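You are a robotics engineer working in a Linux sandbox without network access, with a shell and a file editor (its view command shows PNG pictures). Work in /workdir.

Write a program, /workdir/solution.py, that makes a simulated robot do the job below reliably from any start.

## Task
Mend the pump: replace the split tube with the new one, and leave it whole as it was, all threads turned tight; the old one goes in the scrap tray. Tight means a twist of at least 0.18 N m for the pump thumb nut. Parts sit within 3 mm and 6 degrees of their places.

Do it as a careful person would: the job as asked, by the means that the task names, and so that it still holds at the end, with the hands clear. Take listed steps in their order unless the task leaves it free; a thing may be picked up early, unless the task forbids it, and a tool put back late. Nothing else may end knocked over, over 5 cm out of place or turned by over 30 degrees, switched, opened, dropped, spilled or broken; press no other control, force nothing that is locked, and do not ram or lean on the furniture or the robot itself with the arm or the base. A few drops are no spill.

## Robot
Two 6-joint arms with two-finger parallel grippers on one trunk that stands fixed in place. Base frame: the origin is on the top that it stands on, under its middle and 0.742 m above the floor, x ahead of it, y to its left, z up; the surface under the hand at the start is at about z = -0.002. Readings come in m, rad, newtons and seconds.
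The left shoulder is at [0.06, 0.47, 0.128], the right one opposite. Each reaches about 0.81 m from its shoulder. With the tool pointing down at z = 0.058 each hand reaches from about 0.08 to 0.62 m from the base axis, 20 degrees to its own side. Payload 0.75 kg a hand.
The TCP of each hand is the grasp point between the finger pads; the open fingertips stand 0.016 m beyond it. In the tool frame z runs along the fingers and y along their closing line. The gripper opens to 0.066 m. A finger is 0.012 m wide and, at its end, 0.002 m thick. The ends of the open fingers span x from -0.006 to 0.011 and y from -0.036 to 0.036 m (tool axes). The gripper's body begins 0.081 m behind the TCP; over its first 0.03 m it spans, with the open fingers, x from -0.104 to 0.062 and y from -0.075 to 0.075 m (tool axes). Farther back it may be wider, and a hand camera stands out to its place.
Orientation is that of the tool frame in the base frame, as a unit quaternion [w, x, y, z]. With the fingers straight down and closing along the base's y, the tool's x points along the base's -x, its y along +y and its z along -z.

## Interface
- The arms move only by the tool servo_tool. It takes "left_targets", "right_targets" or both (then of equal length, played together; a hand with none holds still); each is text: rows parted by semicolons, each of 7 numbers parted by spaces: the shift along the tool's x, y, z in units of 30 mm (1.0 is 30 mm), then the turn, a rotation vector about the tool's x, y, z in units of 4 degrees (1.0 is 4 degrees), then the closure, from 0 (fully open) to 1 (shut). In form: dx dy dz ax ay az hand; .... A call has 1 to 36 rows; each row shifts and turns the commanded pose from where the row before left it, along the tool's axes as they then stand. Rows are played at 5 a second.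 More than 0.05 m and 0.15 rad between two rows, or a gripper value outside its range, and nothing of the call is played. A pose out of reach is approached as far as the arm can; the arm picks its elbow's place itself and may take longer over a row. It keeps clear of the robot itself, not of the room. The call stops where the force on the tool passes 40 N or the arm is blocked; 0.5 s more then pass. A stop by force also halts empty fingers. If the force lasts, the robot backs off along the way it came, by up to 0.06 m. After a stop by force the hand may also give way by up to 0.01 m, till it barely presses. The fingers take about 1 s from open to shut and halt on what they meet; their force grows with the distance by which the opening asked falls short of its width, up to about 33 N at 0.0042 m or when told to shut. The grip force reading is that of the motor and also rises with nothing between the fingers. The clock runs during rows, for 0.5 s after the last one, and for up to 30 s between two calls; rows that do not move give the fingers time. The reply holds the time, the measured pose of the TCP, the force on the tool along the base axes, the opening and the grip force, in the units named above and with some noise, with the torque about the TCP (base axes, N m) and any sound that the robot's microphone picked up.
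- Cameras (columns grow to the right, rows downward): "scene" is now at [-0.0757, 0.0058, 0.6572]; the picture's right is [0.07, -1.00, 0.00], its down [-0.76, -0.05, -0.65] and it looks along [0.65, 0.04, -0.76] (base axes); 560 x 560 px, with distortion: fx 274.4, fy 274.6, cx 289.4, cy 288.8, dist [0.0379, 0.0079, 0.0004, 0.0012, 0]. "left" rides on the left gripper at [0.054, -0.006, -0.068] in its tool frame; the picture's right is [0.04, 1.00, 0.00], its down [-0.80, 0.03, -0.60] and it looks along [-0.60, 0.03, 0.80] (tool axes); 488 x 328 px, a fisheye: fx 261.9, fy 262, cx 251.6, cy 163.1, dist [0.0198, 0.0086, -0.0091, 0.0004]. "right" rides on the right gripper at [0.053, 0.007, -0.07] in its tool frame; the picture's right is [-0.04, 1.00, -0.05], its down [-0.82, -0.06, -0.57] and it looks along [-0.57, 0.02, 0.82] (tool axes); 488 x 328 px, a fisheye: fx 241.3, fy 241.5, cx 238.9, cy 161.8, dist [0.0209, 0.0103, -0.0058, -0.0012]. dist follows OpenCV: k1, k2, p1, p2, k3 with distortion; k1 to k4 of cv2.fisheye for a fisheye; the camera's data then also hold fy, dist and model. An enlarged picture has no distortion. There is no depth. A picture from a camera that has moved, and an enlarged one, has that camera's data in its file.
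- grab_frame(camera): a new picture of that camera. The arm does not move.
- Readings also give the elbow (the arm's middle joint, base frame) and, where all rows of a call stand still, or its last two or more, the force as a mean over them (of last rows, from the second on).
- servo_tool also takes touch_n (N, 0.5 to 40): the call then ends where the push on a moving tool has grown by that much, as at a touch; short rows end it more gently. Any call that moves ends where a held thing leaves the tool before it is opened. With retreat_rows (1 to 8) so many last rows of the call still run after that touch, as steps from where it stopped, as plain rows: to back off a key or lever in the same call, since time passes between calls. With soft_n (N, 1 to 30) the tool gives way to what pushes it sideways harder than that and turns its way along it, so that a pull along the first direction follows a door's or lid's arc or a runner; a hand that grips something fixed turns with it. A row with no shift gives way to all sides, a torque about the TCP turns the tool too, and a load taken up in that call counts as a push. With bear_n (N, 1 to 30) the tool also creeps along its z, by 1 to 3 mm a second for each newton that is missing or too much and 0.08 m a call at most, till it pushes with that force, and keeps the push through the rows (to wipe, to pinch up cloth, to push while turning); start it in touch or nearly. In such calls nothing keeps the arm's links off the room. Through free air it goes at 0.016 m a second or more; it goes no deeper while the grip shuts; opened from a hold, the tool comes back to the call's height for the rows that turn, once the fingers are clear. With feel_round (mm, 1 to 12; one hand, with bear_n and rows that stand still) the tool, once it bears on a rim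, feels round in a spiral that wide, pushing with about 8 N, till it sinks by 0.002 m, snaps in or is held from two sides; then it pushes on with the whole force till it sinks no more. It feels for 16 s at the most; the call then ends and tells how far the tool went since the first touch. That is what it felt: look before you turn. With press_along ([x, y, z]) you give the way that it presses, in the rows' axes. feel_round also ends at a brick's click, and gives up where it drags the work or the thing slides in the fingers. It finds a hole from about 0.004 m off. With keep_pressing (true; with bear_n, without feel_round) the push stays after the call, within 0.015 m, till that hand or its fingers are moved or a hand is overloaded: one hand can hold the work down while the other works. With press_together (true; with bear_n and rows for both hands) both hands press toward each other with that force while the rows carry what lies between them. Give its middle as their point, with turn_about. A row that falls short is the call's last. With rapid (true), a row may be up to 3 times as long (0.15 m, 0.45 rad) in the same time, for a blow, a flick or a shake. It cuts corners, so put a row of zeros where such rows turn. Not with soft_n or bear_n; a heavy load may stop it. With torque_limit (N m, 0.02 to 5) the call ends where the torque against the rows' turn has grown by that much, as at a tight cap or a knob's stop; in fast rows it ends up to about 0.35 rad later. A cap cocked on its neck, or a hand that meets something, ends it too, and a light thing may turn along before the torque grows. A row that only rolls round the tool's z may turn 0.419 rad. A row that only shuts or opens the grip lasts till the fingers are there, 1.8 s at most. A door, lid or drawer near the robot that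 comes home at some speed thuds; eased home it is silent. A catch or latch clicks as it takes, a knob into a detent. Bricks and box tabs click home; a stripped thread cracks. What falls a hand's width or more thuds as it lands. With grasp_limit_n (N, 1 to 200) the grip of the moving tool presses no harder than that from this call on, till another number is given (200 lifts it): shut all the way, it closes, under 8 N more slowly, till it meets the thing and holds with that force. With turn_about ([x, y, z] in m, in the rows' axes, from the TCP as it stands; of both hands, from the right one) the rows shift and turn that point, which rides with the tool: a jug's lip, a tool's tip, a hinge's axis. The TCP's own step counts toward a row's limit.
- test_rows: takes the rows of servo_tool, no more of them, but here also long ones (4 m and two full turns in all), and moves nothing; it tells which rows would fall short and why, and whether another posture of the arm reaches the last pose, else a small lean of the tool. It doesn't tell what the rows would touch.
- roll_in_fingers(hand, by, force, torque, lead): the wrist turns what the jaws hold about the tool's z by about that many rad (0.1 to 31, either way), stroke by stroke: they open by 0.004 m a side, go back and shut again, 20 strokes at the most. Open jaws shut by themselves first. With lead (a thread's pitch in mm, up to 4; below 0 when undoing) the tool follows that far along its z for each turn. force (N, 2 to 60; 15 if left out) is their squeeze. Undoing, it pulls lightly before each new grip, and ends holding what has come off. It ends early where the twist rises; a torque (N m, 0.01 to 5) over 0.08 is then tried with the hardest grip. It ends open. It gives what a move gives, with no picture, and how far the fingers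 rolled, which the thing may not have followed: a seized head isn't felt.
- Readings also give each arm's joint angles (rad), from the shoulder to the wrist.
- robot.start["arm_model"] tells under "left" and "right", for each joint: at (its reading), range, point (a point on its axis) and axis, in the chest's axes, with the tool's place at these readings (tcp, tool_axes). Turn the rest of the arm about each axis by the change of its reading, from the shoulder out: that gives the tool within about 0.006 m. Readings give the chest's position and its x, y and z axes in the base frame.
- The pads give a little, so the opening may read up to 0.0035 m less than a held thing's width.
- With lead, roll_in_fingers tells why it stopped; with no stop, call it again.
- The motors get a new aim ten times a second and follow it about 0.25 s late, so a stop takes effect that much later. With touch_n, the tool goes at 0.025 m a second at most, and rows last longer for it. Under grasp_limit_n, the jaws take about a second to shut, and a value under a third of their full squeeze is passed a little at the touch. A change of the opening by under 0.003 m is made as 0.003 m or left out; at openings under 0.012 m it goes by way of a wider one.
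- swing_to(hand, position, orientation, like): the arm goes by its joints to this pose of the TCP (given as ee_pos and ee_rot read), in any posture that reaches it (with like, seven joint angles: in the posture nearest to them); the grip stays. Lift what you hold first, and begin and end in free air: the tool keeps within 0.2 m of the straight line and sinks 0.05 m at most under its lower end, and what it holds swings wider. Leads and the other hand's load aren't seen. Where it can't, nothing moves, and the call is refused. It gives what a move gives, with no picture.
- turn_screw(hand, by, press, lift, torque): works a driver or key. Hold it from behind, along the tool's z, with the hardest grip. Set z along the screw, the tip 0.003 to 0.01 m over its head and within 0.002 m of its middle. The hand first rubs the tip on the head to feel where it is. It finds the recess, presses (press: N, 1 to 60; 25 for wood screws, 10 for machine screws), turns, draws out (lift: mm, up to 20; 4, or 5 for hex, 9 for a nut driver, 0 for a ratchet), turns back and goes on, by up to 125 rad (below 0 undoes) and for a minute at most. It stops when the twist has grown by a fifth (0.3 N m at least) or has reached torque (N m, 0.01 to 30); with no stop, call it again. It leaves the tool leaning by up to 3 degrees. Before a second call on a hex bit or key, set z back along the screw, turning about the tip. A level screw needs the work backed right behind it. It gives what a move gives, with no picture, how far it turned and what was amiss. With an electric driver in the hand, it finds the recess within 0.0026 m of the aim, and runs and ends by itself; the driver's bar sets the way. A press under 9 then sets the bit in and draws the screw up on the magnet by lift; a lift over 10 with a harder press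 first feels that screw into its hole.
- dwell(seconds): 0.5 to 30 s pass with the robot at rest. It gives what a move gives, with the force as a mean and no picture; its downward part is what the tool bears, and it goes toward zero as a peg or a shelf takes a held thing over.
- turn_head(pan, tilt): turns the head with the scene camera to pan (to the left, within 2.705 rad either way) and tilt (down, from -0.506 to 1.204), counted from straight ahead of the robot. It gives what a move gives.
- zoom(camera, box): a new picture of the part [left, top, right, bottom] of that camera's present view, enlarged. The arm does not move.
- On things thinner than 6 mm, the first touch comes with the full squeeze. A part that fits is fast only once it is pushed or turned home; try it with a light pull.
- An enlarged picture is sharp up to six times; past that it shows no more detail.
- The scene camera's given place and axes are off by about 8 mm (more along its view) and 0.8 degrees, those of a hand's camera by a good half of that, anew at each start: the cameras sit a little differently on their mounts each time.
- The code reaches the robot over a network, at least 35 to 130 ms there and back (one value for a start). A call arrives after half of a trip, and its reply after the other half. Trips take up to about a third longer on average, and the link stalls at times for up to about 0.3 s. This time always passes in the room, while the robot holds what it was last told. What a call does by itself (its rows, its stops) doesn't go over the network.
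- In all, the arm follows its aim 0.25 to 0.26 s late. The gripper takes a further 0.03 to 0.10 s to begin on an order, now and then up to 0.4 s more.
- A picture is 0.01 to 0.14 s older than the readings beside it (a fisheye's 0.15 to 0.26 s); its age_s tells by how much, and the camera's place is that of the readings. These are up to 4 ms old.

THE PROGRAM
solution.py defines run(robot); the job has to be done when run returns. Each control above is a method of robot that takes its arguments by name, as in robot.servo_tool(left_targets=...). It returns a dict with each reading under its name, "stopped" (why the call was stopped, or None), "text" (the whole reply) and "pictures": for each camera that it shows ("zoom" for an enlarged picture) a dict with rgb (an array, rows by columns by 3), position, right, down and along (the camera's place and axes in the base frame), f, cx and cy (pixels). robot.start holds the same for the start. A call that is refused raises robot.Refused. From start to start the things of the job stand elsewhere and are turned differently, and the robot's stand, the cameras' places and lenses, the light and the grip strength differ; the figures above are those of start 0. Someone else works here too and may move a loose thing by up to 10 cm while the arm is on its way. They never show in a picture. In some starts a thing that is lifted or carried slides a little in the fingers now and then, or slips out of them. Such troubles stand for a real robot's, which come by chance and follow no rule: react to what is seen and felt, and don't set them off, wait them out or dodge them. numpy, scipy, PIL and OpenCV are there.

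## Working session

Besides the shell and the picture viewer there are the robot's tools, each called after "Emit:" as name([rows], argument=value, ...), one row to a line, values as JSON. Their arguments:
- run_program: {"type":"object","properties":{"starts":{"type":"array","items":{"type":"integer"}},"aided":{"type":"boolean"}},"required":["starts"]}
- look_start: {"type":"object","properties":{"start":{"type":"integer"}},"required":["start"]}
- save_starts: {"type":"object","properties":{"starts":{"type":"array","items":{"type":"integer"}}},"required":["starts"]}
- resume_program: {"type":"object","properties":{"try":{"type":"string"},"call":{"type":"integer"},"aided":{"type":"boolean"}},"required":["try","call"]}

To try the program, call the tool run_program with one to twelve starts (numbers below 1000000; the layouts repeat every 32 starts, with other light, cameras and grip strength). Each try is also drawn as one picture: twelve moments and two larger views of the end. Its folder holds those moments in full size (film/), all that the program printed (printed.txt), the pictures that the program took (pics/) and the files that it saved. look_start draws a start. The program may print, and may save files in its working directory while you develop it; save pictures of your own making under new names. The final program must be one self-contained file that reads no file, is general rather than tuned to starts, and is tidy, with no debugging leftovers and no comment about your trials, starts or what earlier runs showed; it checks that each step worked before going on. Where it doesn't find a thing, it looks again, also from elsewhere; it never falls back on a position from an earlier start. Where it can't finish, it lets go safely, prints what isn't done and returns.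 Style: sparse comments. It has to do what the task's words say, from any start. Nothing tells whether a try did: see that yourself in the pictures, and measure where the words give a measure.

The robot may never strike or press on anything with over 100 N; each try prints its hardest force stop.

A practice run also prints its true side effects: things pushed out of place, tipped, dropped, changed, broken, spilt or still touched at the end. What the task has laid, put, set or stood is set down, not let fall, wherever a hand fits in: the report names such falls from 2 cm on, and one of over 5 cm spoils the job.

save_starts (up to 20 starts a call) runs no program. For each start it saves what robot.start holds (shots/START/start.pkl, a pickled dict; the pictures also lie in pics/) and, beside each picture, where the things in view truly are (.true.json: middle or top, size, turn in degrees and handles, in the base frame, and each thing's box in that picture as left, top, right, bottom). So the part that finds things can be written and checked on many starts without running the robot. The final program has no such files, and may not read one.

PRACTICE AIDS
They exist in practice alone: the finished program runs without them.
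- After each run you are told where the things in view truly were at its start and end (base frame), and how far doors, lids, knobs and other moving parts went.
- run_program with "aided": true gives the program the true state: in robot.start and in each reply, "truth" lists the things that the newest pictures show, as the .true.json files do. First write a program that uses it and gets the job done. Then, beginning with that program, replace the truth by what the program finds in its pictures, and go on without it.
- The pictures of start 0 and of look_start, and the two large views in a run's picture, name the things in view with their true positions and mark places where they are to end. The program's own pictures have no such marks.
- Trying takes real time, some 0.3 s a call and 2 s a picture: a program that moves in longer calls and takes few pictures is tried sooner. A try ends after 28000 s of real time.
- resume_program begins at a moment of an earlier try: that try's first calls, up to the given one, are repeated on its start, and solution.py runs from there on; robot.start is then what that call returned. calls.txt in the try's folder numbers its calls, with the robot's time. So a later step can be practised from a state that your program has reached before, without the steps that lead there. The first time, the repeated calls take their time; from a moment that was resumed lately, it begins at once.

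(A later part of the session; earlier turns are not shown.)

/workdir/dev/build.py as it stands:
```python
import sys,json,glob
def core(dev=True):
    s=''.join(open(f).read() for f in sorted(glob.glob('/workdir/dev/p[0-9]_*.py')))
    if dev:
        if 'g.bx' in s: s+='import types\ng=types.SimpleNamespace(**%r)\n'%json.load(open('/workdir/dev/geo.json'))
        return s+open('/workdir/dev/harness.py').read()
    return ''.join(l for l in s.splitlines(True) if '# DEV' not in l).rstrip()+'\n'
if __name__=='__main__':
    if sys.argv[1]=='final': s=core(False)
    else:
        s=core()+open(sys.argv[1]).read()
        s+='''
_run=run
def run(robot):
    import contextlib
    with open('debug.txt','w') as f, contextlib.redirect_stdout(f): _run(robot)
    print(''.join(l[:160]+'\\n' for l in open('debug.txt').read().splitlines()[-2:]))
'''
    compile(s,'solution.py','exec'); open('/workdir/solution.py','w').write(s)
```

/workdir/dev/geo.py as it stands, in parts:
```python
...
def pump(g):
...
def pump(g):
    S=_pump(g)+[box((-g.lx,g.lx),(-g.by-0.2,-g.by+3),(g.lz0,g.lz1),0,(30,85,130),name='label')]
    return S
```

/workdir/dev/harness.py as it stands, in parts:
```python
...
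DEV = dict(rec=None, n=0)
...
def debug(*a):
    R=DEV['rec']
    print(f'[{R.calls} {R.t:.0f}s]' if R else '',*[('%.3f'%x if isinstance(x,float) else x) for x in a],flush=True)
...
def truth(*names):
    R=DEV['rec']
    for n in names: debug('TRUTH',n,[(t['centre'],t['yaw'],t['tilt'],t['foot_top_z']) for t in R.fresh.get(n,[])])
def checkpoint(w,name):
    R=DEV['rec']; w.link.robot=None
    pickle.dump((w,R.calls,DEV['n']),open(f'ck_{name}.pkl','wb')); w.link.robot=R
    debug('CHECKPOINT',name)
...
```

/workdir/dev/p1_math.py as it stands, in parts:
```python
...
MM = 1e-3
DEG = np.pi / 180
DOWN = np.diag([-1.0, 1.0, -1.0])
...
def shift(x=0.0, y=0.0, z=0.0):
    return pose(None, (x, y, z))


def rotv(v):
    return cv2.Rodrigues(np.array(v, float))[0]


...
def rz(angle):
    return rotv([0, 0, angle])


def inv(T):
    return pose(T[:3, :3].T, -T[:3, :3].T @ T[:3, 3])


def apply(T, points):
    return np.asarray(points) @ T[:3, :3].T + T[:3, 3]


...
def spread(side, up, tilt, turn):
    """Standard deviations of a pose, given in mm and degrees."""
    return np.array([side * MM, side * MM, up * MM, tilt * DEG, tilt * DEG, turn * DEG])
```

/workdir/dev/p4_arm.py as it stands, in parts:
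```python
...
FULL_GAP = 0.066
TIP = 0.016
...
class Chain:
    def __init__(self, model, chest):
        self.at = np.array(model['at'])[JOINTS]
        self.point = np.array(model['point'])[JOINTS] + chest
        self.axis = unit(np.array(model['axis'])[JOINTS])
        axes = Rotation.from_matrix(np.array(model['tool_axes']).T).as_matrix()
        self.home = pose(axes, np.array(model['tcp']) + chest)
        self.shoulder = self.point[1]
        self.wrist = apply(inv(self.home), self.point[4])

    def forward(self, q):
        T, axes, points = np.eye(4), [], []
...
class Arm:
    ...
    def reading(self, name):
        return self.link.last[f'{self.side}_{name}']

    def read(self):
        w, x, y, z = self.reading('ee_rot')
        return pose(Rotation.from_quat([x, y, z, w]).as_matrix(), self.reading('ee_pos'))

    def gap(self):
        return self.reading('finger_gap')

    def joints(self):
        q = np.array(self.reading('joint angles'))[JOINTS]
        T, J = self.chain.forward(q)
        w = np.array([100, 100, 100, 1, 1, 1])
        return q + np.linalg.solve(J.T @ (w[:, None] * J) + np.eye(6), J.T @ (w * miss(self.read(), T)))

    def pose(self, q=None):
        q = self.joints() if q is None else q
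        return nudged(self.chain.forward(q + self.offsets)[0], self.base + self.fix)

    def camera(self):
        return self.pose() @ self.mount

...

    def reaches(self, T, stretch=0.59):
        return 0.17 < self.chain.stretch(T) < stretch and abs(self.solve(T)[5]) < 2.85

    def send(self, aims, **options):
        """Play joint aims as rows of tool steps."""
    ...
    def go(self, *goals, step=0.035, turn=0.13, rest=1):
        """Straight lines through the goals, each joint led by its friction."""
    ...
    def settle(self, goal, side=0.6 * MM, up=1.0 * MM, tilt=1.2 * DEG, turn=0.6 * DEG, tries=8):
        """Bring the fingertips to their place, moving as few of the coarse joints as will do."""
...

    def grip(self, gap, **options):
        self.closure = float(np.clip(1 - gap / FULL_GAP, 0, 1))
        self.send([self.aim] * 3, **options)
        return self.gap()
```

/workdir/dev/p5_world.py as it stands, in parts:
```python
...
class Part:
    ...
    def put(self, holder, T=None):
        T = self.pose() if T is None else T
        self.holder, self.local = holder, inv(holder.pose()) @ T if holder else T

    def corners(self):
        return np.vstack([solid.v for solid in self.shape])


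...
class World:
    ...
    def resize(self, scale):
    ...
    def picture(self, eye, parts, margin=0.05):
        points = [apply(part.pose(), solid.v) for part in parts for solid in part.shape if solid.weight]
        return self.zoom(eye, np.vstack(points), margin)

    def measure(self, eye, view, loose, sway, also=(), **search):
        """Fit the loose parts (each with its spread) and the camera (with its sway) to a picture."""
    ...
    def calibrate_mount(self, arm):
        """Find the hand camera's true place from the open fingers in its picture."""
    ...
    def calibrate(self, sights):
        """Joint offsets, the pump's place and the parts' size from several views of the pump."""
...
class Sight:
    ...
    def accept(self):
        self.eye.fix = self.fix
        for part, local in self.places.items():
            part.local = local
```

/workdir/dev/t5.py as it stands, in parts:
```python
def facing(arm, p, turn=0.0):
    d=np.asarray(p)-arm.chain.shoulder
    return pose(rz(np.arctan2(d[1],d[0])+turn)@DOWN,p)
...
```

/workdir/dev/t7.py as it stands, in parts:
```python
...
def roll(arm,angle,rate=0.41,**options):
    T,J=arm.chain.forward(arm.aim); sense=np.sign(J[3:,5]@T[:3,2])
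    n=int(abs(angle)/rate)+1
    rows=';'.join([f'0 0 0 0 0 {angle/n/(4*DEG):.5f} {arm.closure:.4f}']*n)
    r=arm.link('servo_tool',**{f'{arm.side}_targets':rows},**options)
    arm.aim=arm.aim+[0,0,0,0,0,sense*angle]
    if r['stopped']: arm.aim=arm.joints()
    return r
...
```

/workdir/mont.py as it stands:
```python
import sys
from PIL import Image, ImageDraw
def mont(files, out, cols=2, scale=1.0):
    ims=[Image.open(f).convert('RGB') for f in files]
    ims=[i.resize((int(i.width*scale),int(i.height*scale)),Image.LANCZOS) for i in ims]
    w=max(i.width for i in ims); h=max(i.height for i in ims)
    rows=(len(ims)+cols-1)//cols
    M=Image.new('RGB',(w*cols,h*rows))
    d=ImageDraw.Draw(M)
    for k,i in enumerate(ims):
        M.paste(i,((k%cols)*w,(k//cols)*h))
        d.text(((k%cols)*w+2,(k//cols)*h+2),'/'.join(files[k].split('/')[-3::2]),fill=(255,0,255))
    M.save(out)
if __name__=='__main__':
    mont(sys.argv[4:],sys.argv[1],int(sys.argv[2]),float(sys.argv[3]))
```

View /tmp/m.png

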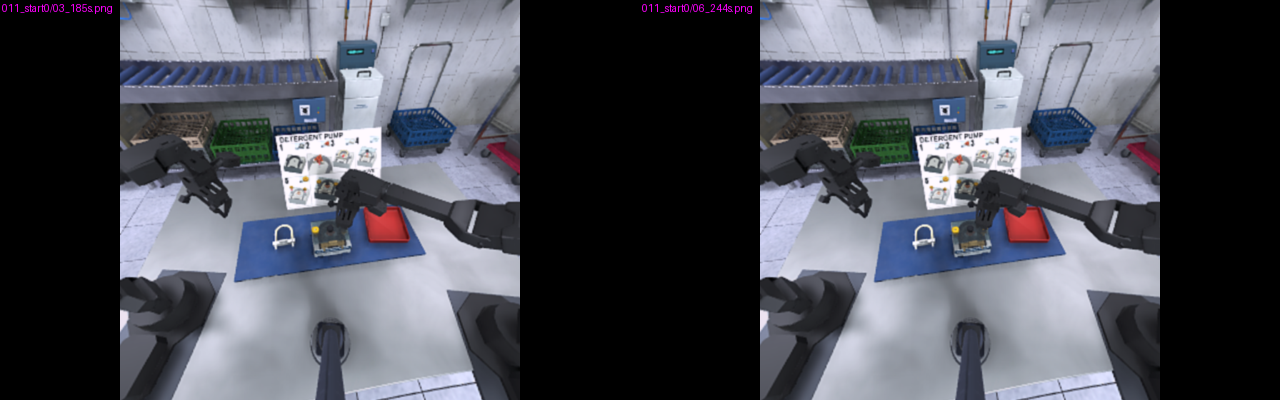

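```bash
cd /workdir && python3 - <<'EOF'
s=open('dev/p4_arm.py').read()
s=s.replace("""        self.wrist = apply(inv(self.home), self.point[4])
""","""        self.wrist = apply(inv(self.home), self.point[4])
        self.sense = np.sign(self.axis[5] @ axes[:, 2])
""")
s=s.replace("""    def reaches(self, T, stretch=0.59):""","""    def facing(self, p, turn=0.0):
        \"\"\"Fingers down at a point, with the wrist turned that far from its middle.\"\"\"
        d = np.asarray(p) - self.chain.shoulder
        return pose(rz(np.arctan2(d[1], d[0]) - turn) @ DOWN, p)

    def turned(self):
        return self.chain.sense * (self.joints() + self.offsets)[5]

    def reaches(self, T, stretch=0.59):""")
s=s.replace("""    def grip(self, gap, **options):""","""    def roll(self, angle, rate=0.41):
        count = int(abs(angle) / rate) + 1
        self.send([self.aim + np.eye(6)[5] * self.chain.sense * angle * (k + 1) / count for k in range(count)])

    def roll_to(self, angle, rate=0.41):
        self.roll(angle - self.chain.sense * self.aim[5], rate)

    def grip(self, gap, **options):""")
s=s.replace("""        self.sense = np.sign(self.axis[5] @ axes[:, 2])
""","""        self.sense = np.sign(self.axis[5] @ axes[:, 2])
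        self.axis[5], self.point[5] = self.sense * axes[:, 2], self.home[:3, 3]
""")
open('dev/p4_arm.py','w').write(s)
EOF
cat > dev/t8.py <<'EOF'
def above(T,h): return shift(z=h)@T
def st(arm,tag):
    debug(tag,'q5 %.3f'%arm.joints()[5],'lead',np.round((arm.aim-arm.joints())*1e3),'p',np.round(arm.pose()[:3,3]*1e3,1),'F',arm.reading('wrist_force'),'T',arm.reading('torque'),'gap',arm.gap())
def park(arm):
    T=arm.pose(); goal=arm.facing([0.27,arm.sign*0.34,0.22])
    arm.go(shift(z=max(0,0.15-T[2,3]))@T,goal)
def survey(w):
    R=DEV['rec']; p=R.truth['detergent pump'][0]; t=R.truth['new tube'][0]
    w.pump.local=pose(rz(p['yaw']*DEG),[*p['centre'][:2],0.058])
    w.new.local=pose(rz(t['yaw']*DEG),t['centre'])@shift(0,0.0165,-0.015)
    for arm in w.arms: park(arm)
    sights=[]; whole=[w.pump,w.cover,w.old]
    def see(eye,sway,**k):
        v=w.picture(eye,[w.pump],0.05)
        s=w.measure(eye,v,{n:spread(0.1,0.7,0.1,0.1) for n in w.nuts},sway,whole,**k)
        if s.score>0.45:
            s.accept(); T=inv(w.pump.pose())@eye.camera(); T[:3,3]/=w.scale
            sights.append((eye,None if eye is w.head else eye.joints(),T))
    see(w.head,spread(15,15,1.5,1.5),search=80,growths=(.96,1,1.04))
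    for arm in w.arms:
        w.calibrate_mount(arm)
        c=w.pump.pose()[:3,3]
        for turn,back,up,out in ((0,0.055,0.13,0),(0.8,0.02,0.095,0.02),(-0.8,0.02,0.095,0.02),(0,0.13,0.09,0)):
            T=arm.facing(c+[0,0,up],turn); T=arm.facing(c)@shift(out)@inv(arm.facing(c))@T@shift(back)
            arm.go(T,rest=2)
            see(arm,spread(8,8,4,5),search=60,turns=np.arange(-3,4)*3*DEG,growths=(.94,1,1.06))
        park(arm)
    w.calibrate(sights)
    w.new.local[2,3]=w.pump.local[2,3]-50*w.mm
    debug('true scale',R.truth['detergent pump board'][0]['size'][0]/0.667,p)
SWAY=spread(1.5,1.5,0.4,0.4)
def look_pump(w,arm,part,s,**k):
    also=[p for p in w.parts if p.holder is w.pump and p is not part]
    v=w.picture(arm,[w.pump,part]+also)
    sg=w.measure(arm,v,{w.pump:spread(2,.01,.01,1),part:s},SWAY,also,**k); sg.accept(); return sg
def look_part(w,arm,part,s,margin=0.08,**k):
    sg=w.measure(arm,w.picture(arm,[part],margin),{part:s},SWAY*0.01,**k); sg.accept(); return sg
def travel(w,arm,goal):
    now=arm.pose(); hang=max([TIP]+[now[2,3]-apply(p.pose(),p.corners())[:,2].min() for p in w.parts if p.holder is arm])
    level=w.pump.pose()[2,3]+0.053+hang
    arm.go(*[above(T,level-T[2,3]) for T in (now,goal) if T[2,3]<level-0.002],goal,rest=2)
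def height(w,part): return (inv(w.pump.pose()@w.seats[part])@part.pose())[2,3]
def set_down(w,arm,part,T,gap):
    travel(w,arm,above(T,0.015)); arm.go(above(T,-0.003),step=0.004); st(arm,'down')
    look_part(w,arm,part,spread(1,1,1,1))
    arm.grip(gap); part.put(None); arm.go(above(arm.pose(),0.04),step=0.01)
    look_part(w,arm,part,spread(3,3,0.5,2))
def take(w,arm,part,grasp,gap):
    arm.closure=1-gap/FULL_GAP
    travel(w,arm,above(grasp(),0.02)); look_pump(w,arm,part,spread(.3,1,.1,.3))
    arm.go(above(grasp(),0.016),grasp(),step=0.005); look_pump(w,arm,part,spread(.3,1,.1,.3)); arm.settle(grasp(),up=1.5*MM)
    debug('gap',arm.grip(0,grasp_limit_n=200))
def undo(w,nut):
    arm=w.left if nut.pose()[1,3]>0 else w.right
    def grasp(turn): return arm.facing(nut.pose()[:3,3]+[0,0,4.5*MM+TIP-0.25*height(w,nut)],turn)
    take(w,arm,nut,lambda:grasp(0),0.04)
    h=height(w,nut)
    for i in range(14):
        arm.roll_to(-2.9); st(arm,'undone'); look_pump(w,arm,nut,spread(.2,2,.2,.1))
        before,h=h,height(w,nut); debug('height',h*1e3); truth('pump thumb nut')
        if h>7.5*MM or (h>4*MM and h-before<0.4*MM):
            nut.put(arm); arm.go(above(arm.pose(),0.006),step=0.003); look_pump(w,arm,nut,spread(.5,1,.5,.1))
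            debug('lifted',height(w,nut)*1e3)
            if height(w,nut)-h>2*MM: break
            nut.put(w.pump)
        arm.grip(0.034); arm.roll_to(2.9); arm.settle(grasp(arm.turned()),side=1*MM,up=1.8*MM,turn=1,tries=4); arm.grip(0)
    arm.go(above(arm.pose(),0.012),step=0.004)
    spot=apply(w.pump.pose(),np.array([-arm.sign*60,108,-50])*w.mm)
    T=arm.facing(spot); T[:3,3]-=T[:3,:3]@nut.local[:3,3]
    set_down(w,arm,nut,T,0.04); truth('pump thumb nut'); park(arm)
def tour(w,arm,part):
    c=w.pump.pose()[:3,3]; arm.closure=0
    for turn,back,up in ((0,0.055,0.11),(0,0.13,0.08),(1,0.03,0.085),(2,0.03,0.085),(2.7,0,0.085),(-1,0.03,0.085),(-1,0.1,0.075),(-2,0.03,0.085)):
        T=arm.facing(c+[0,0,up],turn)@shift(back); travel(w,arm,T); look_pump(w,arm,part,spread(.5,.5,.3,.5))
def trial(R):
    w=World(R); survey(w); checkpoint(w,'survey')
    for nut in w.nuts: undo(w,nut)
    checkpoint(w,'nuts')
    cover=w.cover; arm=w.left if cover.pose()[1,3]>0 else w.right
    take(w,arm,cover,lambda:arm.facing(cover.pose()[:3,3]+[0,0,7.5*MM+TIP]),0.04); cover.put(arm)
    T0=arm.pose()
    for h in (4,8,14,22,30):
        arm.go(above(T0,h*MM),step=0.003); st(arm,f'up {h}'); look_pump(w,arm,cover,spread(1,1,1,1)); truth('pump cover','detergent pump')
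    spot=pose(w.pump.pose()[:3,:3],[0.06,arm.sign*0.2,w.pump.pose()[2,3]-61*w.mm])
    set_down(w,arm,cover,spot@inv(cover.local),0.04); truth('pump cover')
    checkpoint(w,'cover'); tour(w,arm,w.old); park(arm)
    checkpoint(w,'open')
    arm=w.right; old=w.old
    def grasp():
        T=old.pose()@pose(np.diag([1.,-1,-1]),np.array([0,-51.7,19.5])*w.mm)
        for lean in range(0,20,2):
            G=T@pose(rotv([0,-lean*DEG,0]))@shift(-2.6*MM,0,-TIP)
            if arm.reaches(above(G,0.05)): break
        return G
    take(w,arm,old,grasp,0.022); old.put(arm); checkpoint(w,'tab')
    T0=arm.pose()
    for h in (3,6,9,12,16,20,25,30,40):
        arm.go(above(T0,h*MM),step=0.003); st(arm,f'up {h}'); look_pump(w,arm,old,spread(1,1,1,1)); truth('split tube','detergent pump','pump rotor')
    checkpoint(w,'out')
EOF
python3 dev/build.py dev/t8.py
```

```text
(no output)
```

Emit:
run_program(starts=[0,2,5,8], aided=true)

```text
start 0: the program ran to its end; ended at 357 s after 225 calls; force stops 0; side effects: pump tube old is still touched; picture: runs/012_start0/film.png
truly, at the start (base frame, m): pump rotor middle [0.316, 0.021, 0.068], turned -77.0 degrees; new tube middle [0.318, 0.197, 0.024], turned -75.0 degrees; pump cover middle [0.312, 0.02, 0.088], turned -77.0 degrees; pump thumb nut middle [0.3, 0.071, 0.09], turned -77.0 degrees; pump thumb nut middle [0.324, -0.03, 0.091], turned 3.0 degrees; split tube middle [0.296, 0.017, 0.075], turned -77.0 degrees; scrap tray top [0.396, -0.193, 0.013], turned 95.0 degrees; detergent pump middle [0.312, 0.021, 0.053], turned -77.0 degrees; scrap tray middle [0.396, -0.193, 0.021], turned 95.0 degrees; detergent pump board middle [0.33, 0.025, 0.009], turned -77.0 degrees; detergent pump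 leaflet middle [0.597, 0.032, 0.13], turned -77.0 degrees
truly, at the end (base frame, m): pump rotor middle [0.316, 0.02, 0.068], turned -77.0 degrees; new tube middle [0.317, 0.196, 0.024], turned -75.0 degrees; pump cover middle [0.055, 0.191, 0.007], turned -77.0 degrees; pump thumb nut middle [0.404, 0.105, 0.016], turned 65.0 degrees; pump thumb nut middle [0.429, -0.015, 0.016], turned 152.0 degrees; split tube middle [0.294, 0.015, 0.115], turned -77.0 degrees; scrap tray top [0.395, -0.194, 0.013], turned 95.0 degrees; detergent pump middle [0.311, 0.019, 0.053], turned -77.0 degrees; detergent pump board middle [0.33, 0.024, 0.009], turned -77.0 degrees; scrap tray middle [0.395, -0.194, 0.021], turned 95.0 degrees; detergent pump leaflet middle [0.597, 0.032, 0.13], turned -77.0 degrees
[225 357s] CHECKPOINT out
[225 357s] real time 494 cpu 11

start 2: the program ran to its end; ended at 315 s after 212 calls; force stops 0; side effects: pump tube old is still touched; picture: runs/012_start2/film.png
truly, at the start (base frame, m): pump rotor middle [0.235, -0.031, 0.07], turned -81.0 degrees; new tube middle [0.227, 0.175, 0.024], turned 52.0 degrees; pump cover middle [0.23, -0.031, 0.09], turned -81.0 degrees; pump thumb nut middle [0.223, 0.022, 0.092], turned -81.0 degrees; pump thumb nut middle [0.239, -0.084, 0.093], turned 107.0 degrees; split tube middle [0.214, -0.034, 0.077], turned -81.0 degrees; scrap tray top [0.288, -0.286, 0.013], turned 108.0 degrees; detergent pump leaflet middle [0.507, 0.002, 0.13], turned -84.0 degrees; detergent pump middle [0.231, -0.031, 0.055], turned -81.0 degrees; detergent pump board middle [0.25, -0.028, 0.009], turned -81.0 degrees; scrap tray middle [0.288, -0.286, 0.021], turned 108.0 degrees
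truly, at the end (base frame, m): pump rotor middle [0.235, -0.031, 0.07], turned -81.0 degrees; new tube middle [0.227, 0.175, 0.024], turned 52.0 degrees; pump cover middle [0.061, -0.202, 0.007], turned -80.0 degrees; pump thumb nut middle [0.332, 0.051, 0.016], turned 95.0 degrees; pump thumb nut middle [0.351, -0.075, 0.016], turned -48.0 degrees; split tube middle [0.215, -0.037, 0.115], turned -81.0 degrees; scrap tray top [0.288, -0.286, 0.013], turned 108.0 degrees; detergent pump middle [0.23, -0.031, 0.055], turned -81.0 degrees; detergent pump board middle [0.249, -0.028, 0.009], turned -81.0 degrees; scrap tray middle [0.288, -0.286, 0.021], turned 108.0 degrees; detergent pump leaflet middle [0.507, 0.002, 0.13], turned -84.0 degrees
[212 315s] CHECKPOINT out
[212 315s] real time 463 cpu 10

start 5: the program ran to its end; ended at 313 s after 195 calls; force stops 0; side effects: none; picture: runs/012_start5/film.png
truly, at the start (base frame, m): pump rotor middle [0.329, -0.031, 0.064], turned -81.0 degrees; new tube middle [0.28, 0.175, 0.019], turned 22.0 degrees; pump cover middle [0.325, -0.032, 0.084], turned -81.0 degrees; pump thumb nut middle [0.316, 0.02, 0.086], turned 43.0 degrees; pump thumb nut middle [0.334, -0.083, 0.087], turned 62.0 degrees; split tube middle [0.308, -0.034, 0.071], turned -81.0 degrees; scrap tray top [0.378, -0.26, 0.008], turned -163.0 degrees; detergent pump middle [0.325, -0.031, 0.049], turned -81.0 degrees; detergent pump board middle [0.343, -0.028, 0.004], turned -81.0 degrees; scrap tray middle [0.378, -0.26, 0.017], turned -163.0 degrees; detergent pump leaflet middle [0.59, 0.075, 0.126], turned -80.0 degrees
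truly, at the end (base frame, m): pump rotor middle [0.329, -0.03, 0.064], turned -81.0 degrees; new tube middle [0.279, 0.176, 0.019], turned 22.0 degrees; pump cover middle [0.063, -0.2, 0.003], turned -80.0 degrees; pump thumb nut middle [0.424, 0.049, 0.011], turned -166.0 degrees; pump thumb nut middle [0.443, -0.073, 0.011], turned -146.0 degrees; split tube middle [0.308, -0.033, 0.071], turned -81.0 degrees; scrap tray top [0.378, -0.259, 0.008], turned -163.0 degrees; detergent pump middle [0.325, -0.031, 0.049], turned -81.0 degrees; detergent pump board middle [0.343, -0.028, 0.004], turned -81.0 degrees; detergent pump leaflet middle [0.59, 0.075, 0.126], turned -80.0 degrees; scrap tray middle [0.378, -0.259, 0.017], turned -163.0 degrees
<run_path>.Trouble: servo_tool was refused: row 2 steps farther than a row can; nothing moved
[194 313s] real time 451 cpu 9

start 8: the program ran to its end; ended at 309 s after 194 calls; force stops 0; side effects: none; picture: runs/012_start8/film.png
truly, at the start (base frame, m): pump rotor middle [0.252, -0.014, 0.071], turned -76.0 degrees; new tube middle [0.215, 0.101, 0.024], turned 115.0 degrees; pump cover middle [0.248, -0.016, 0.092], turned -76.0 degrees; pump thumb nut middle [0.235, 0.038, 0.095], turned 78.0 degrees; pump thumb nut middle [0.261, -0.069, 0.096], turned 140.0 degrees; split tube middle [0.231, -0.02, 0.078], turned -76.0 degrees; scrap tray top [0.32, -0.274, 0.012], turned 99.0 degrees; detergent pump middle [0.248, -0.015, 0.055], turned -76.0 degrees; scrap tray middle [0.32, -0.274, 0.021], turned 99.0 degrees; detergent pump board middle [0.267, -0.011, 0.008], turned -76.0 degrees; detergent pump leaflet middle [0.54, -0.026, 0.129], turned -76.0 degrees
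truly, at the end (base frame, m): pump rotor middle [0.253, -0.015, 0.071], turned -76.0 degrees; new tube middle [0.215, 0.102, 0.024], turned 115.0 degrees; pump cover middle [0.063, -0.2, 0.007], turned -76.0 degrees; pump thumb nut middle [0.344, 0.076, 0.016], turned -113.0 degrees; pump thumb nut middle [0.376, -0.051, 0.016], turned -48.0 degrees; split tube middle [0.231, -0.02, 0.078], turned -76.0 degrees; scrap tray top [0.32, -0.274, 0.012], turned 99.0 degrees; scrap tray middle [0.32, -0.274, 0.021], turned 99.0 degrees; detergent pump middle [0.248, -0.016, 0.055], turned -76.0 degrees; detergent pump board middle [0.267, -0.011, 0.008], turned -76.0 degrees; detergent pump leaflet middle [0.54, -0.026, 0.129], turned -76.0 degrees
<run_path>.Trouble: servo_tool was refused: row 1 steps farther than a row can; nothing moved
[193 309s] real time 416 cpu 10
```

```bash
cd /workdir; for s in 0 2 5 8; do echo == $s; grep -e calibrated -e 'true scale' runs/012_start$s/debug.txt | cut -c1-130;  grep -e ' height' -e lifted runs/012_start$s/debug.txt | awk '{printf "%s%.1f ", ($3=="lifted"?"L":""), $4}'; echo; grep CHECKP runs/012_start$s/debug.txt | tr '\n' ' '; echo; done; sed -n '/CHECKPOINT nuts/,$p' runs/012_start0/debug.txt | grep -v -e settle -e 'TRUTH pump rotor' | cut -c1-190; tail -12 runs/012_start5/debug.txt
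```

```text
== 0
[23 37s] calibrated 1.009 [ 1.1 -0.2 -0.2 -2.8 -1.5 -1.6] [-2.4 -0.1 -0.3  6.3  0.4  0.7] [316.3  24.   63. ] res [1.  0.6 3.  2.2
[23 37s] true scale 1.003 {'name': 'detergent pump', 'centre': [0.312, 0.021, 0.053], 'size': [0.13, 0.121, 0.089], 'yaw': -77.0, 
0.2 0.7 1.4 2.2 2.9 3.9 5.0 5.8 5.7 L11.6 1.4 2.3 3.0 4.1 4.9 5.8 6.2 6.3 L11.6 
[23 37s] CHECKPOINT survey [148 266s] CHECKPOINT nuts [177 297s] CHECKPOINT cover [194 328s] CHECKPOINT open [207 342s] CHECKPOINT tab [225 357s] CHECKPOINT out 
== 2
[23 36s] calibrated 1.037 [-0.  -0.3 -0.2 -0.4  0.5  4.5] [-0.   0.2 -0.5  0.4 -0.3  0.4] [232.9 -29.9  65.1] res [1.3 1.2 0.9 2.7
[23 36s] true scale 1.031 {'name': 'detergent pump', 'centre': [0.231, -0.031, 0.055], 'size': [0.134, 0.124, 0.092], 'yaw': -81.0
-0.1 0.5 1.2 2.2 3.1 4.0 6.1 4.4 L8.4 1.1 2.2 3.0 4.0 4.8 5.1 L9.1 
[23 36s] CHECKPOINT survey [139 232s] CHECKPOINT nuts [166 261s] CHECKPOINT cover [183 290s] CHECKPOINT open [194 302s] CHECKPOINT tab [212 315s] CHECKPOINT out 
== 5
[23 36s] calibrated 1.014 [-0.6 -0.1 -0.2  1.7  0.7 -1.6] [ 0.5  0.2 -0.7 -1.9  0.5 -2.4] [325.2 -32.3  59.7] res [0.2 1.1 1.  1.3
[23 36s] true scale 1.009 {'name': 'detergent pump', 'centre': [0.325, -0.031, 0.049], 'size': [0.131, 0.122, 0.09], 'yaw': -81.0,
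0.4 1.1 1.8 2.5 3.6 4.2 5.0 6.1 5.8 L9.6 1.6 2.6 3.5 4.4 4.8 5.6 6.4 5.8 L10.9 
[23 36s] CHECKPOINT survey [149 258s] CHECKPOINT nuts [178 288s] CHECKPOINT cover 
== 8
[23 36s] calibrated 1.068 [-0.7 -0.4 -0.   0.8  1.4  8.4] [ 0.7  0.1 -0.3 -0.9 -0.1 -0. ] [246.3 -14.9  65. ] res [0.7 0.7 1.4 2.9
[23 36s] true scale 1.060 {'name': 'detergent pump', 'centre': [0.248, -0.015, 0.055], 'size': [0.137, 0.128, 0.094], 'yaw': -76.0
0.7 0.9 2.1 3.0 4.0 4.8 5.3 5.4 L9.9 2.0 2.8 3.6 4.4 5.6 6.3 5.8 L10.5 
[23 36s] CHECKPOINT survey [151 252s] CHECKPOINT nuts [176 279s] CHECKPOINT cover [193 309s] CHECKPOINT open 
[148 266s] CHECKPOINT nuts
[150 269s] fit 37 left 0.61 cam [-0.5 -0.3 -0.   0.  -0.   0.1] pump 0.56 [-0.3  1.   0.  -0.  -0.  -0.4] cover 0.65 [ 0.3 -0.1 -0.3 -0.   0.   0.1] split tube 0.62 
[152 271s] fit 38 left 0.66 cam [-0.2 -0.1  0.3  0.2 -0.1  0. ] pump 0.66 [-0.2  0.4 -0.  -0.  -0.  -0.1] cover 0.77 [-0.4  0.1  0.5  0.   0.   0.1] split tube 0.57 
[161 280s] gap 0.021
[162 281s] up 4 q5 0.033 lead [ -5. -21.   1.   3.  -6. -11.] p [315.7  22.7 109.7] F [-3.1, 4.4, -5.0] T [-0.09, -0.04, 0.03] gap 0.021
[163 281s] fit 39 left 0.66 cam [-0.1  0.   0.1  0.2 -0.  -0. ] pump 0.70 [ 0.1  0.2 -0.  -0.  -0.   0.1] cover 0.69 [ 0.7  0.5 -0.1  0.3  0.   0.2] split tube 0.57 
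[163 281s] TRUTH pump cover [([0.311, 0.019, 0.093], -77.0, 0, [0.083, 0.103])]
[163 281s] TRUTH detergent pump [([0.311, 0.019, 0.053], -77.0, 0, [0.009, 0.098])]
[164 282s] up 8 q5 0.033 lead [ -2. -21.  -5.  -0.  -0.  -3.] p [316.   23.1 111.5] F [1.4, -2.1, -2.2] T [0.04, 0.12, 0.01] gap 0.021
[165 282s] fit 40 left 0.65 cam [ 0.  -0.  -0.1  0.2 -0.   0. ] pump 0.68 [-0. -0.  0. -0. -0. -0.] cover 0.68 [-0.  -0.  -0.   0.1  0.   0. ] split tube 0.59 
[165 282s] TRUTH pump cover [([0.311, 0.019, 0.095], -77.0, 0, [0.085, 0.105])]
[165 282s] TRUTH detergent pump [([0.311, 0.019, 0.053], -77.0, 0, [0.009, 0.098])]
[166 284s] up 14 q5 0.038 lead [ -1. -24.  -3.   1.  -2.  -2.] p [316.2  23.3 116.2] F [-1.5, 3.2, -5.9] T [-0.08, 0.01, -0.11] gap 0.021
[167 284s] fit 41 left 0.67 cam [-0.1 -0.   0.   0.2 -0.   0. ] pump 0.68 [-0.   0.1 -0.  -0.  -0.  -0. ] cover 0.66 [ 0. -0. -0.  0.  0. -0.] split tube 0.65 
[167 284s] TRUTH pump cover [([0.311, 0.019, 0.1], -77.0, 1, [0.09, 0.11])]
[167 284s] TRUTH detergent pump [([0.311, 0.019, 0.053], -77.0, 0, [0.009, 0.098])]
[168 286s] up 22 q5 0.038 lead [ -0. -26.   4.   6.  -8.  -8.] p [316.5  23.  125.2] F [-1.4, 3.0, -5.5] T [-0.1, 0.04, 0.09] gap 0.021
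[169 286s] fit 42 left 0.72 cam [-0.1 -0.1 -0.2  0.2 -0.  -0. ] pump 0.71 [-0.2  0.1  0.  -0.  -0.   0. ] cover 0.75 [-0.1 -0.2 -0.2  0.5  0.1 -0.1] split tube 0.69 
[169 286s] TRUTH pump cover [([0.312, 0.019, 0.109], -77.0, 1, [0.098, 0.119])]
[169 286s] TRUTH detergent pump [([0.311, 0.019, 0.053], -77.0, 0, [0.009, 0.098])]
[170 288s] up 30 q5 0.038 lead [ -3. -27.  -2.   7.  -3.  -9.] p [316.2  23.1 130.9] F [-0.5, 1.0, -5.4] T [-0.1, 0.03, 0.07] gap 0.021
[171 288s] fit 43 left 0.72 cam [ 0.   0.  -0.2  0.2 -0.1  0. ] pump 0.76 [ 0.  -0.1  0.  -0.  -0.  -0. ] cover 0.73 [-0.  -0.  -0.2  0.2  0.1  0. ] split tube 0.67 
[171 288s] TRUTH pump cover [([0.312, 0.019, 0.115], -77.0, 1, [0.104, 0.125])]
[171 288s] TRUTH detergent pump [([0.311, 0.019, 0.053], -77.0, 0, [0.009, 0.098])]
[173 294s] down q5 0.532 lead [ -6.  -1.  15.  21.  -3. -23.] p [ 62.8 197.9  22.9] F [-0.3, -1.0, 5.5] T [0.34, -0.07, 0.13] gap 0.021
[174 294s] fit 44 left 0.90 cam [ 0.  0.  0. -0. -0. -0.] cover 0.90 [-0.   0.1  0.2 -0.4  0.2  0.1]
[177 297s] fit 45 left 0.92 cam [ 0.  0. -0. -0. -0. -0.] cover 0.92 [ 0.7 -0.2  0.2  0.1  0.5  0.1]
[177 297s] TRUTH pump cover [([0.055, 0.191, 0.007], -77.0, 0, [-0.002, 0.017])]
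[177 297s] CHECKPOINT cover
[179 300s] fit 46 left 0.68 cam [ 0.1 -0.2  0.3  0.2 -0.  -0. ] pump 0.61 [-0.3 -0.1 -0.  -0.  -0.   0.1] split tube 0.78 [-0.1 -0.1  0.2 -0.  -0.1  0.2]
[181 302s] fit 47 left 0.55 cam [ 0.2 -0.4 -0.1  0.  -0.1 -0. ] pump 0.45 [-0.8 -0.2  0.  -0.  -0.  -0. ] split tube 0.68 [-0.1  0.5 -0.  -0.2  0.  -0.1]
[183 305s] fit 48 left 0.70 cam [ 0.2  0.4  0.2  0.1 -0.2 -0. ] pump 0.72 [ 0.6 -0.5 -0.  -0.  -0.   0.1] split tube 0.68 [ 0.  -0.3  0.2 -0.1  0.  -0.1]
[185 308s] fit 49 left 0.54 cam [ 0.2 -0.3 -0.3 -0.2 -0.3  0. ] pump 0.54 [-0.5 -0.3  0.  -0.   0.  -0. ] split tube 0.55 [ 0.1  0.2  0.  -0.   0.1  0. ]
[187 310s] fit 50 left 0.69 cam [ 0.2 -0.6  0.6 -0.3  0.  -0. ] pump 0.65 [-1.2 -0.1 -0.   0.   0.   0. ] split tube 0.74 [ 0.5 -0.2  0.4 -0.1  0.1  0. ]
[189 318s] fit 51 left 0.65 cam [-0.6  0.3  0.1 -0.1  0.3  0. ] pump 0.59 [ 0.8  1.  -0.   0.   0.  -0. ] split tube 0.70 [-0.5 -0.  -0.4  0.   0.   0. ]
[191 320s] fit 52 left 0.65 cam [-0.4  0.   0.7 -0.   0.4  0. ] pump 0.71 [ 0.2  0.6 -0.   0.  -0.  -0.1] split tube 0.58 [-0.1 -0.3 -0.1  0.1  0.   0. ]
[193 322s] fit 53 left 0.77 cam [-0.1 -0.3  0.3 -0.4  0.1 -0. ] pump 0.73 [-0.5  0.3 -0.   0.   0.   0.1] split tube 0.81 [ 0.5 -0.1  0.1  0.   0.  -0.1]
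[194 328s] CHECKPOINT open
[196 331s] fit 54 right 0.68 cam [ 0.1  0.2  0.9 -0.4 -0.1 -0. ] pump 0.54 [ 0.3 -0.3 -0.   0.   0.   0.1] split tube 0.81 [ 0.1 -0.2  0.1  0.  -0.  -0. ]
[198 333s] fit 55 right 0.68 cam [ 0.2  0.1  0.6 -0.1 -0.2 -0. ] pump 0.51 [ 0.  -0.4 -0.  -0.   0.   0. ] split tube 0.82 [-0.   0.1 -0.  -0.  -0.   0. ]
[207 342s] gap 0.005
[207 342s] CHECKPOINT tab
[208 343s] up 3 q5 -0.638 lead [ -6. -20.  -5.   5.   1.   9.] p [264.4  10.7 100.8] F [-0.1, -2.1, -2.2] T [0.17, -0.05, 0.06] gap 0.005
[209 343s] fit 56 right 0.65 cam [ 0.5 -0.1 -0.3 -0.1 -0.   0. ] pump 0.58 [-0.4 -0.9  0.   0.   0.  -0.2] split tube 0.72 [-0.  -0.8  0.   0.1 -0.1  0.1]
[209 343s] TRUTH split tube [([0.294, 0.015, 0.077], -77.0, 0, [0.06, 0.094])]
[209 343s] TRUTH detergent pump [([0.311, 0.019, 0.053], -77.0, 0, [0.009, 0.098])]
[210 344s] up 6 q5 -0.635 lead [  4. -21. -10.   2.   6.   5.] p [264.8  10.3 101.7] F [-0.1, -0.3, -6.8] T [0.22, 0.0, 0.09] gap 0.005
[211 344s] fit 57 right 0.70 cam [-0.6  0.1  1.1 -0.3 -0.2 -0. ] pump 0.67 [ 0.4  1.  -0.  -0.   0.   0.2] split tube 0.72 [-0.   0.  -0.1  0.   0.   0. ]
[211 344s] TRUTH split tube [([0.294, 0.015, 0.079], -77.0, 0, [0.062, 0.096])]
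[211 344s] TRUTH detergent pump [([0.311, 0.019, 0.053], -77.0, 0, [0.009, 0.098])]
[212 346s] up 9 q5 -0.635 lead [ -9. -24.  -7.  11.   1.  -9.] p [263.5  10.7 104.2] F [-0.4, 0.3, -6.3] T [0.2, -0.05, -0.09] gap 0.005
[213 346s] fit 58 right 0.62 cam [-0.1 -0.   1.1 -0.3 -0.2  0. ] pump 0.58 [-0.   0.2 -0.  -0.   0.  -0. ] split tube 0.66 [ 0.1 -0.1  0.1 -0.1 -0.1 -0. ]
[213 346s] TRUTH split tube [([0.294, 0.015, 0.08], -77.0, 0, [0.063, 0.097])]
[213 346s] TRUTH detergent pump [([0.311, 0.019, 0.053], -77.0, 0, [0.009, 0.098])]
[214 348s] up 12 q5 -0.637 lead [ -8. -24.  -4.  10.  -1.  -6.] p [264.1  10.6 107.9] F [0.6, 0.7, -6.3] T [0.18, -0.01, -0.08] gap 0.005
[215 348s] fit 59 right 0.68 cam [-0.1 -0.   1.4 -0.3 -0.1 -0. ] pump 0.65 [ 0.   0.2 -0.   0.   0.   0. ] split tube 0.69 [ 0.  -0.1  0.1 -0.  -0.1  0.1]
[215 348s] TRUTH split tube [([0.294, 0.015, 0.084], -77.0, 0, [0.067, 0.101])]
[215 348s] TRUTH detergent pump [([0.311, 0.019, 0.053], -77.0, 0, [0.009, 0.098])]
[216 349s] up 16 q5 -0.639 lead [ -8. -22. -11.   8.   5.  -5.] p [263.7  10.4 111.1] F [-0.1, 2.0, -6.5] T [0.2, -0.05, -0.04] gap 0.005
[217 349s] fit 60 right 0.65 cam [ 0.7  0.  -0.4 -0.1 -0.  -0. ] pump 0.59 [-0.2 -1.3  0.   0.   0.  -0. ] split tube 0.70 [-0.  -0.1  0.1  0.  -0.   0.1]
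[217 349s] TRUTH split tube [([0.294, 0.015, 0.087], -77.0, 0, [0.07, 0.103])]
[217 349s] TRUTH detergent pump [([0.311, 0.019, 0.053], -77.0, 0, [0.009, 0.098])]
[218 351s] up 20 q5 -0.639 lead [ -8. -23.  -5.   2.  -4.   5.] p [263.6  10.  116.3] F [-0.1, 1.3, -6.1] T [0.19, -0.09, 0.06] gap 0.005
[219 351s] fit 61 right 0.61 cam [ 0.   0.2  0.1 -0.2  0.   0. ] pump 0.59 [ 0.3 -0.1 -0.   0.   0.   0. ] split tube 0.62 [ 0.   0.  -0.  -0.1  0.   0.1]
[219 351s] TRUTH split tube [([0.293, 0.014, 0.093], -77.0, 1, [0.076, 0.11])]
[219 351s] TRUTH detergent pump [([0.311, 0.019, 0.053], -77.0, 0, [0.009, 0.098])]
[220 353s] up 25 q5 -0.639 lead [ -8. -22.  -4.   6.  -7.   6.] p [263.5   9.7 121.7] F [-0.6, -0.4, -4.9] T [0.02, -0.01, 0.08] gap 0.005
[221 353s] fit 62 right 0.64 cam [ 0.2 -0.  -0.6 -0.2 -0.  -0. ] pump 0.61 [-0.2 -0.4  0.  -0.   0.   0. ] split tube 0.66 [-0.   0.  -0.1  0.   0.1 -0.1]
[221 353s] TRUTH split tube [([0.294, 0.014, 0.098], -77.0, 1, [0.081, 0.115])]
[221 353s] TRUTH detergent pump [([0.311, 0.019, 0.053], -77.0, 0, [0.009, 0.098])]
[222 355s] up 30 q5 -0.639 lead [ -8. -20.   3.   7.  -9.   6.] p [264.2  10.4 130.4] F [-0.6, -4.4, -4.5] T [0.13, 0.02, 0.05] gap 0.005
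[223 355s] fit 63 right 0.58 cam [ 0.2  0.  -2.4 -0.4  0.1  0. ] pump 0.53 [ 0.  -0.3  0.   0.   0.  -0. ] split tube 0.61 [ 0.  -0.1 -0.1 -0.1 -0.1  0. ]
[223 355s] TRUTH split tube [([0.294, 0.015, 0.108], -77.0, 0, [0.091, 0.124])]
[223 355s] TRUTH detergent pump [([0.311, 0.019, 0.053], -77.0, 0, [0.009, 0.098])]
[224 357s] up 40 q5 -0.639 lead [ -7. -21.  -8.   7.   1.   7.] p [264.2  10.  136. ] F [-0.2, 1.0, -6.1] T [0.07, 0.03, 0.07] gap 0.005
[225 357s] fit 64 right 0.63 cam [-0.  -0.1 -0.1  0.1 -0.  -0. ] pump 0.51 [-0.1  0.1  0.  -0.  -0.  -0. ] split tube 0.75 [-0.   0.   0.   0.   0.1 -0. ]
[225 357s] TRUTH split tube [([0.294, 0.015, 0.115], -77.0, 0, [0.098, 0.132])]
[225 357s] TRUTH detergent pump [([0.311, 0.019, 0.053], -77.0, 0, [0.009, 0.098])]
[225 357s] CHECKPOINT out
[225 357s] real time 494 cpu 11
  File "solution.py", line 804, in park
    arm.go(shift(z=max(0,0.15-T[2,3]))@T,goal)
    ~~~~~~^^^^^^^^^^^^^^^^^^^^^^^^^^^^^^^^^^^^
  File "solution.py", line 542, in go
    self.send(aims + aims[-1:] * rest)
    ~~~~~~~~~^^^^^^^^^^^^^^^^^^^^^^^^^
  File "solution.py", line 519, in send
    reply = self.link('servo_tool', **{f'{self.side}_targets': ';'.join(rows)}, **options)
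  File "solution.py", line 401, in __call__
    raise Trouble(f'{name} was refused: {refusal}')
<run_path>.Trouble: servo_tool was refused: row 2 steps farther than a row can; nothing moved
[194 313s] real time 451 cpu 9
```

```bash
cd /workdir && python3 mont.py /tmp/m.png 3 0.66 runs/012_start0/fits/0{46,47,49,51,53,64}.jpg
```

```text
(no output)
```

View /tmp/m.png

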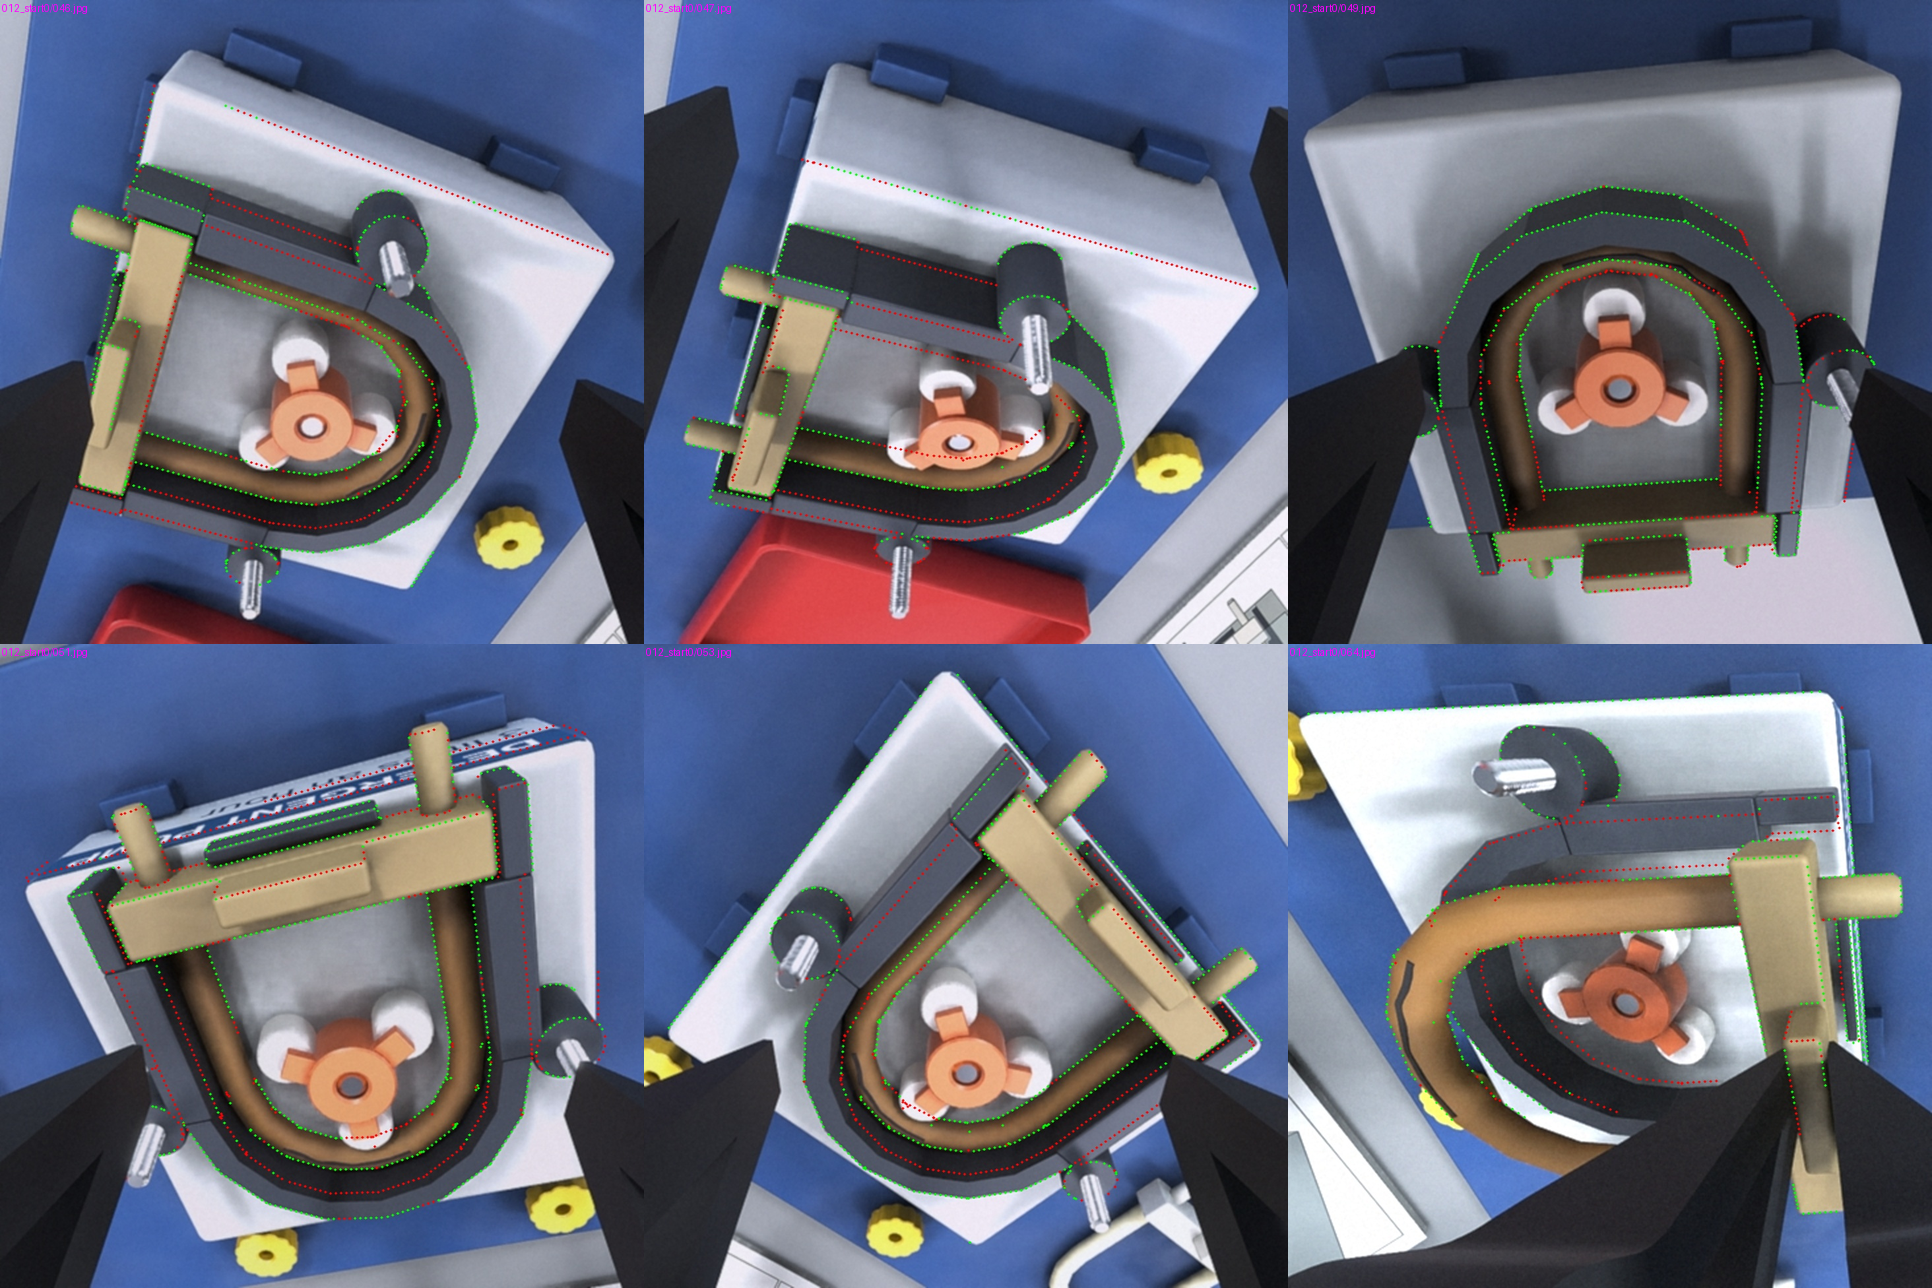

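```bash
cd /workdir && python3 - <<'EOF'
import json,glob,numpy as np
rows={}
for s in range(16):
    f=glob.glob(f'shots/{s}/pics/*scene.true.json')+glob.glob(f'shots/{s}/*scene*.true.json')
    T=json.load(open(f[0])); T=T if isinstance(T,list) else T.get('things',T)
    b=[t for t in T if t['name']=='detergent pump board'][0]['size'][0]/0.667
    for t in T:
        if 'size' in t and 'centre' in t: rows.setdefault(t['name'],[]).append([b]+list(np.array(t['size'])*1e3))
for n,r in rows.items():
    r=np.array(r); print(n,len(r),(r[:,1:]/r[:,:1]).mean(0).round(2),(r[:,1:]/r[:,:1]).std(0).round(2),'unscaled sd',r[:,1:].std(0).round(2))
EOF
python3 - <<'EOF'
import pickle,cv2,numpy as np
L=pickle.load(open('/workdir/runs/012_start0/log.pkl','rb'))
pics={}
for i,(n,k,r) in enumerate(L):
    if n=='zoom': last=r['pictures']['zoom']
    if n=='fit': pics[k['n']]=last
ims=[cv2.resize(pics[n]['rgb'][...,::-1],None,fx=1.3,fy=1.3,interpolation=cv2.INTER_CUBIC) for n in (43,45,36)]
cv2.imwrite('/tmp/m.png',np.hstack(ims))
EOF
```

```text
pump rotor 16 [44.52 40.58 16.74] [0.31 0.25 0.26] unscaled sd [0.78 0.81 0.43]
new tube 16 [ 79.63 107.23  32.99] [0.26 0.31 0.25] unscaled sd [1.78 2.4  0.87]
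pump cover 16 [125.85  93.64  19.59] [0.26 0.3  0.3 ] unscaled sd [2.82 2.18 0.53]
pump thumb nut 32 [25.96 25.96 13.83] [0.25 0.25 0.25] unscaled sd [0.66 0.66 0.43]
split tube 16 [ 79.63 107.23  32.99] [0.26 0.31 0.25] unscaled sd [1.78 2.4  0.87]
detergent pump 16 [129.73 120.45  89.03] [0.3  0.29 0.22] unscaled sd [2.82 2.71 2.05]
scrap tray 16 [145.63 155.33  24.27] [3.23 3.45 0.54] unscaled sd [0. 0. 0.]
detergent pump board 16 [667.   240.77  22.13] [0.   0.3  0.29] unscaled sd [15.32  5.48  0.73]
detergent pump leaflet 16 [407.75 187.37 257.27] [9.06 4.16 5.71] unscaled sd [0. 0. 0.]
```

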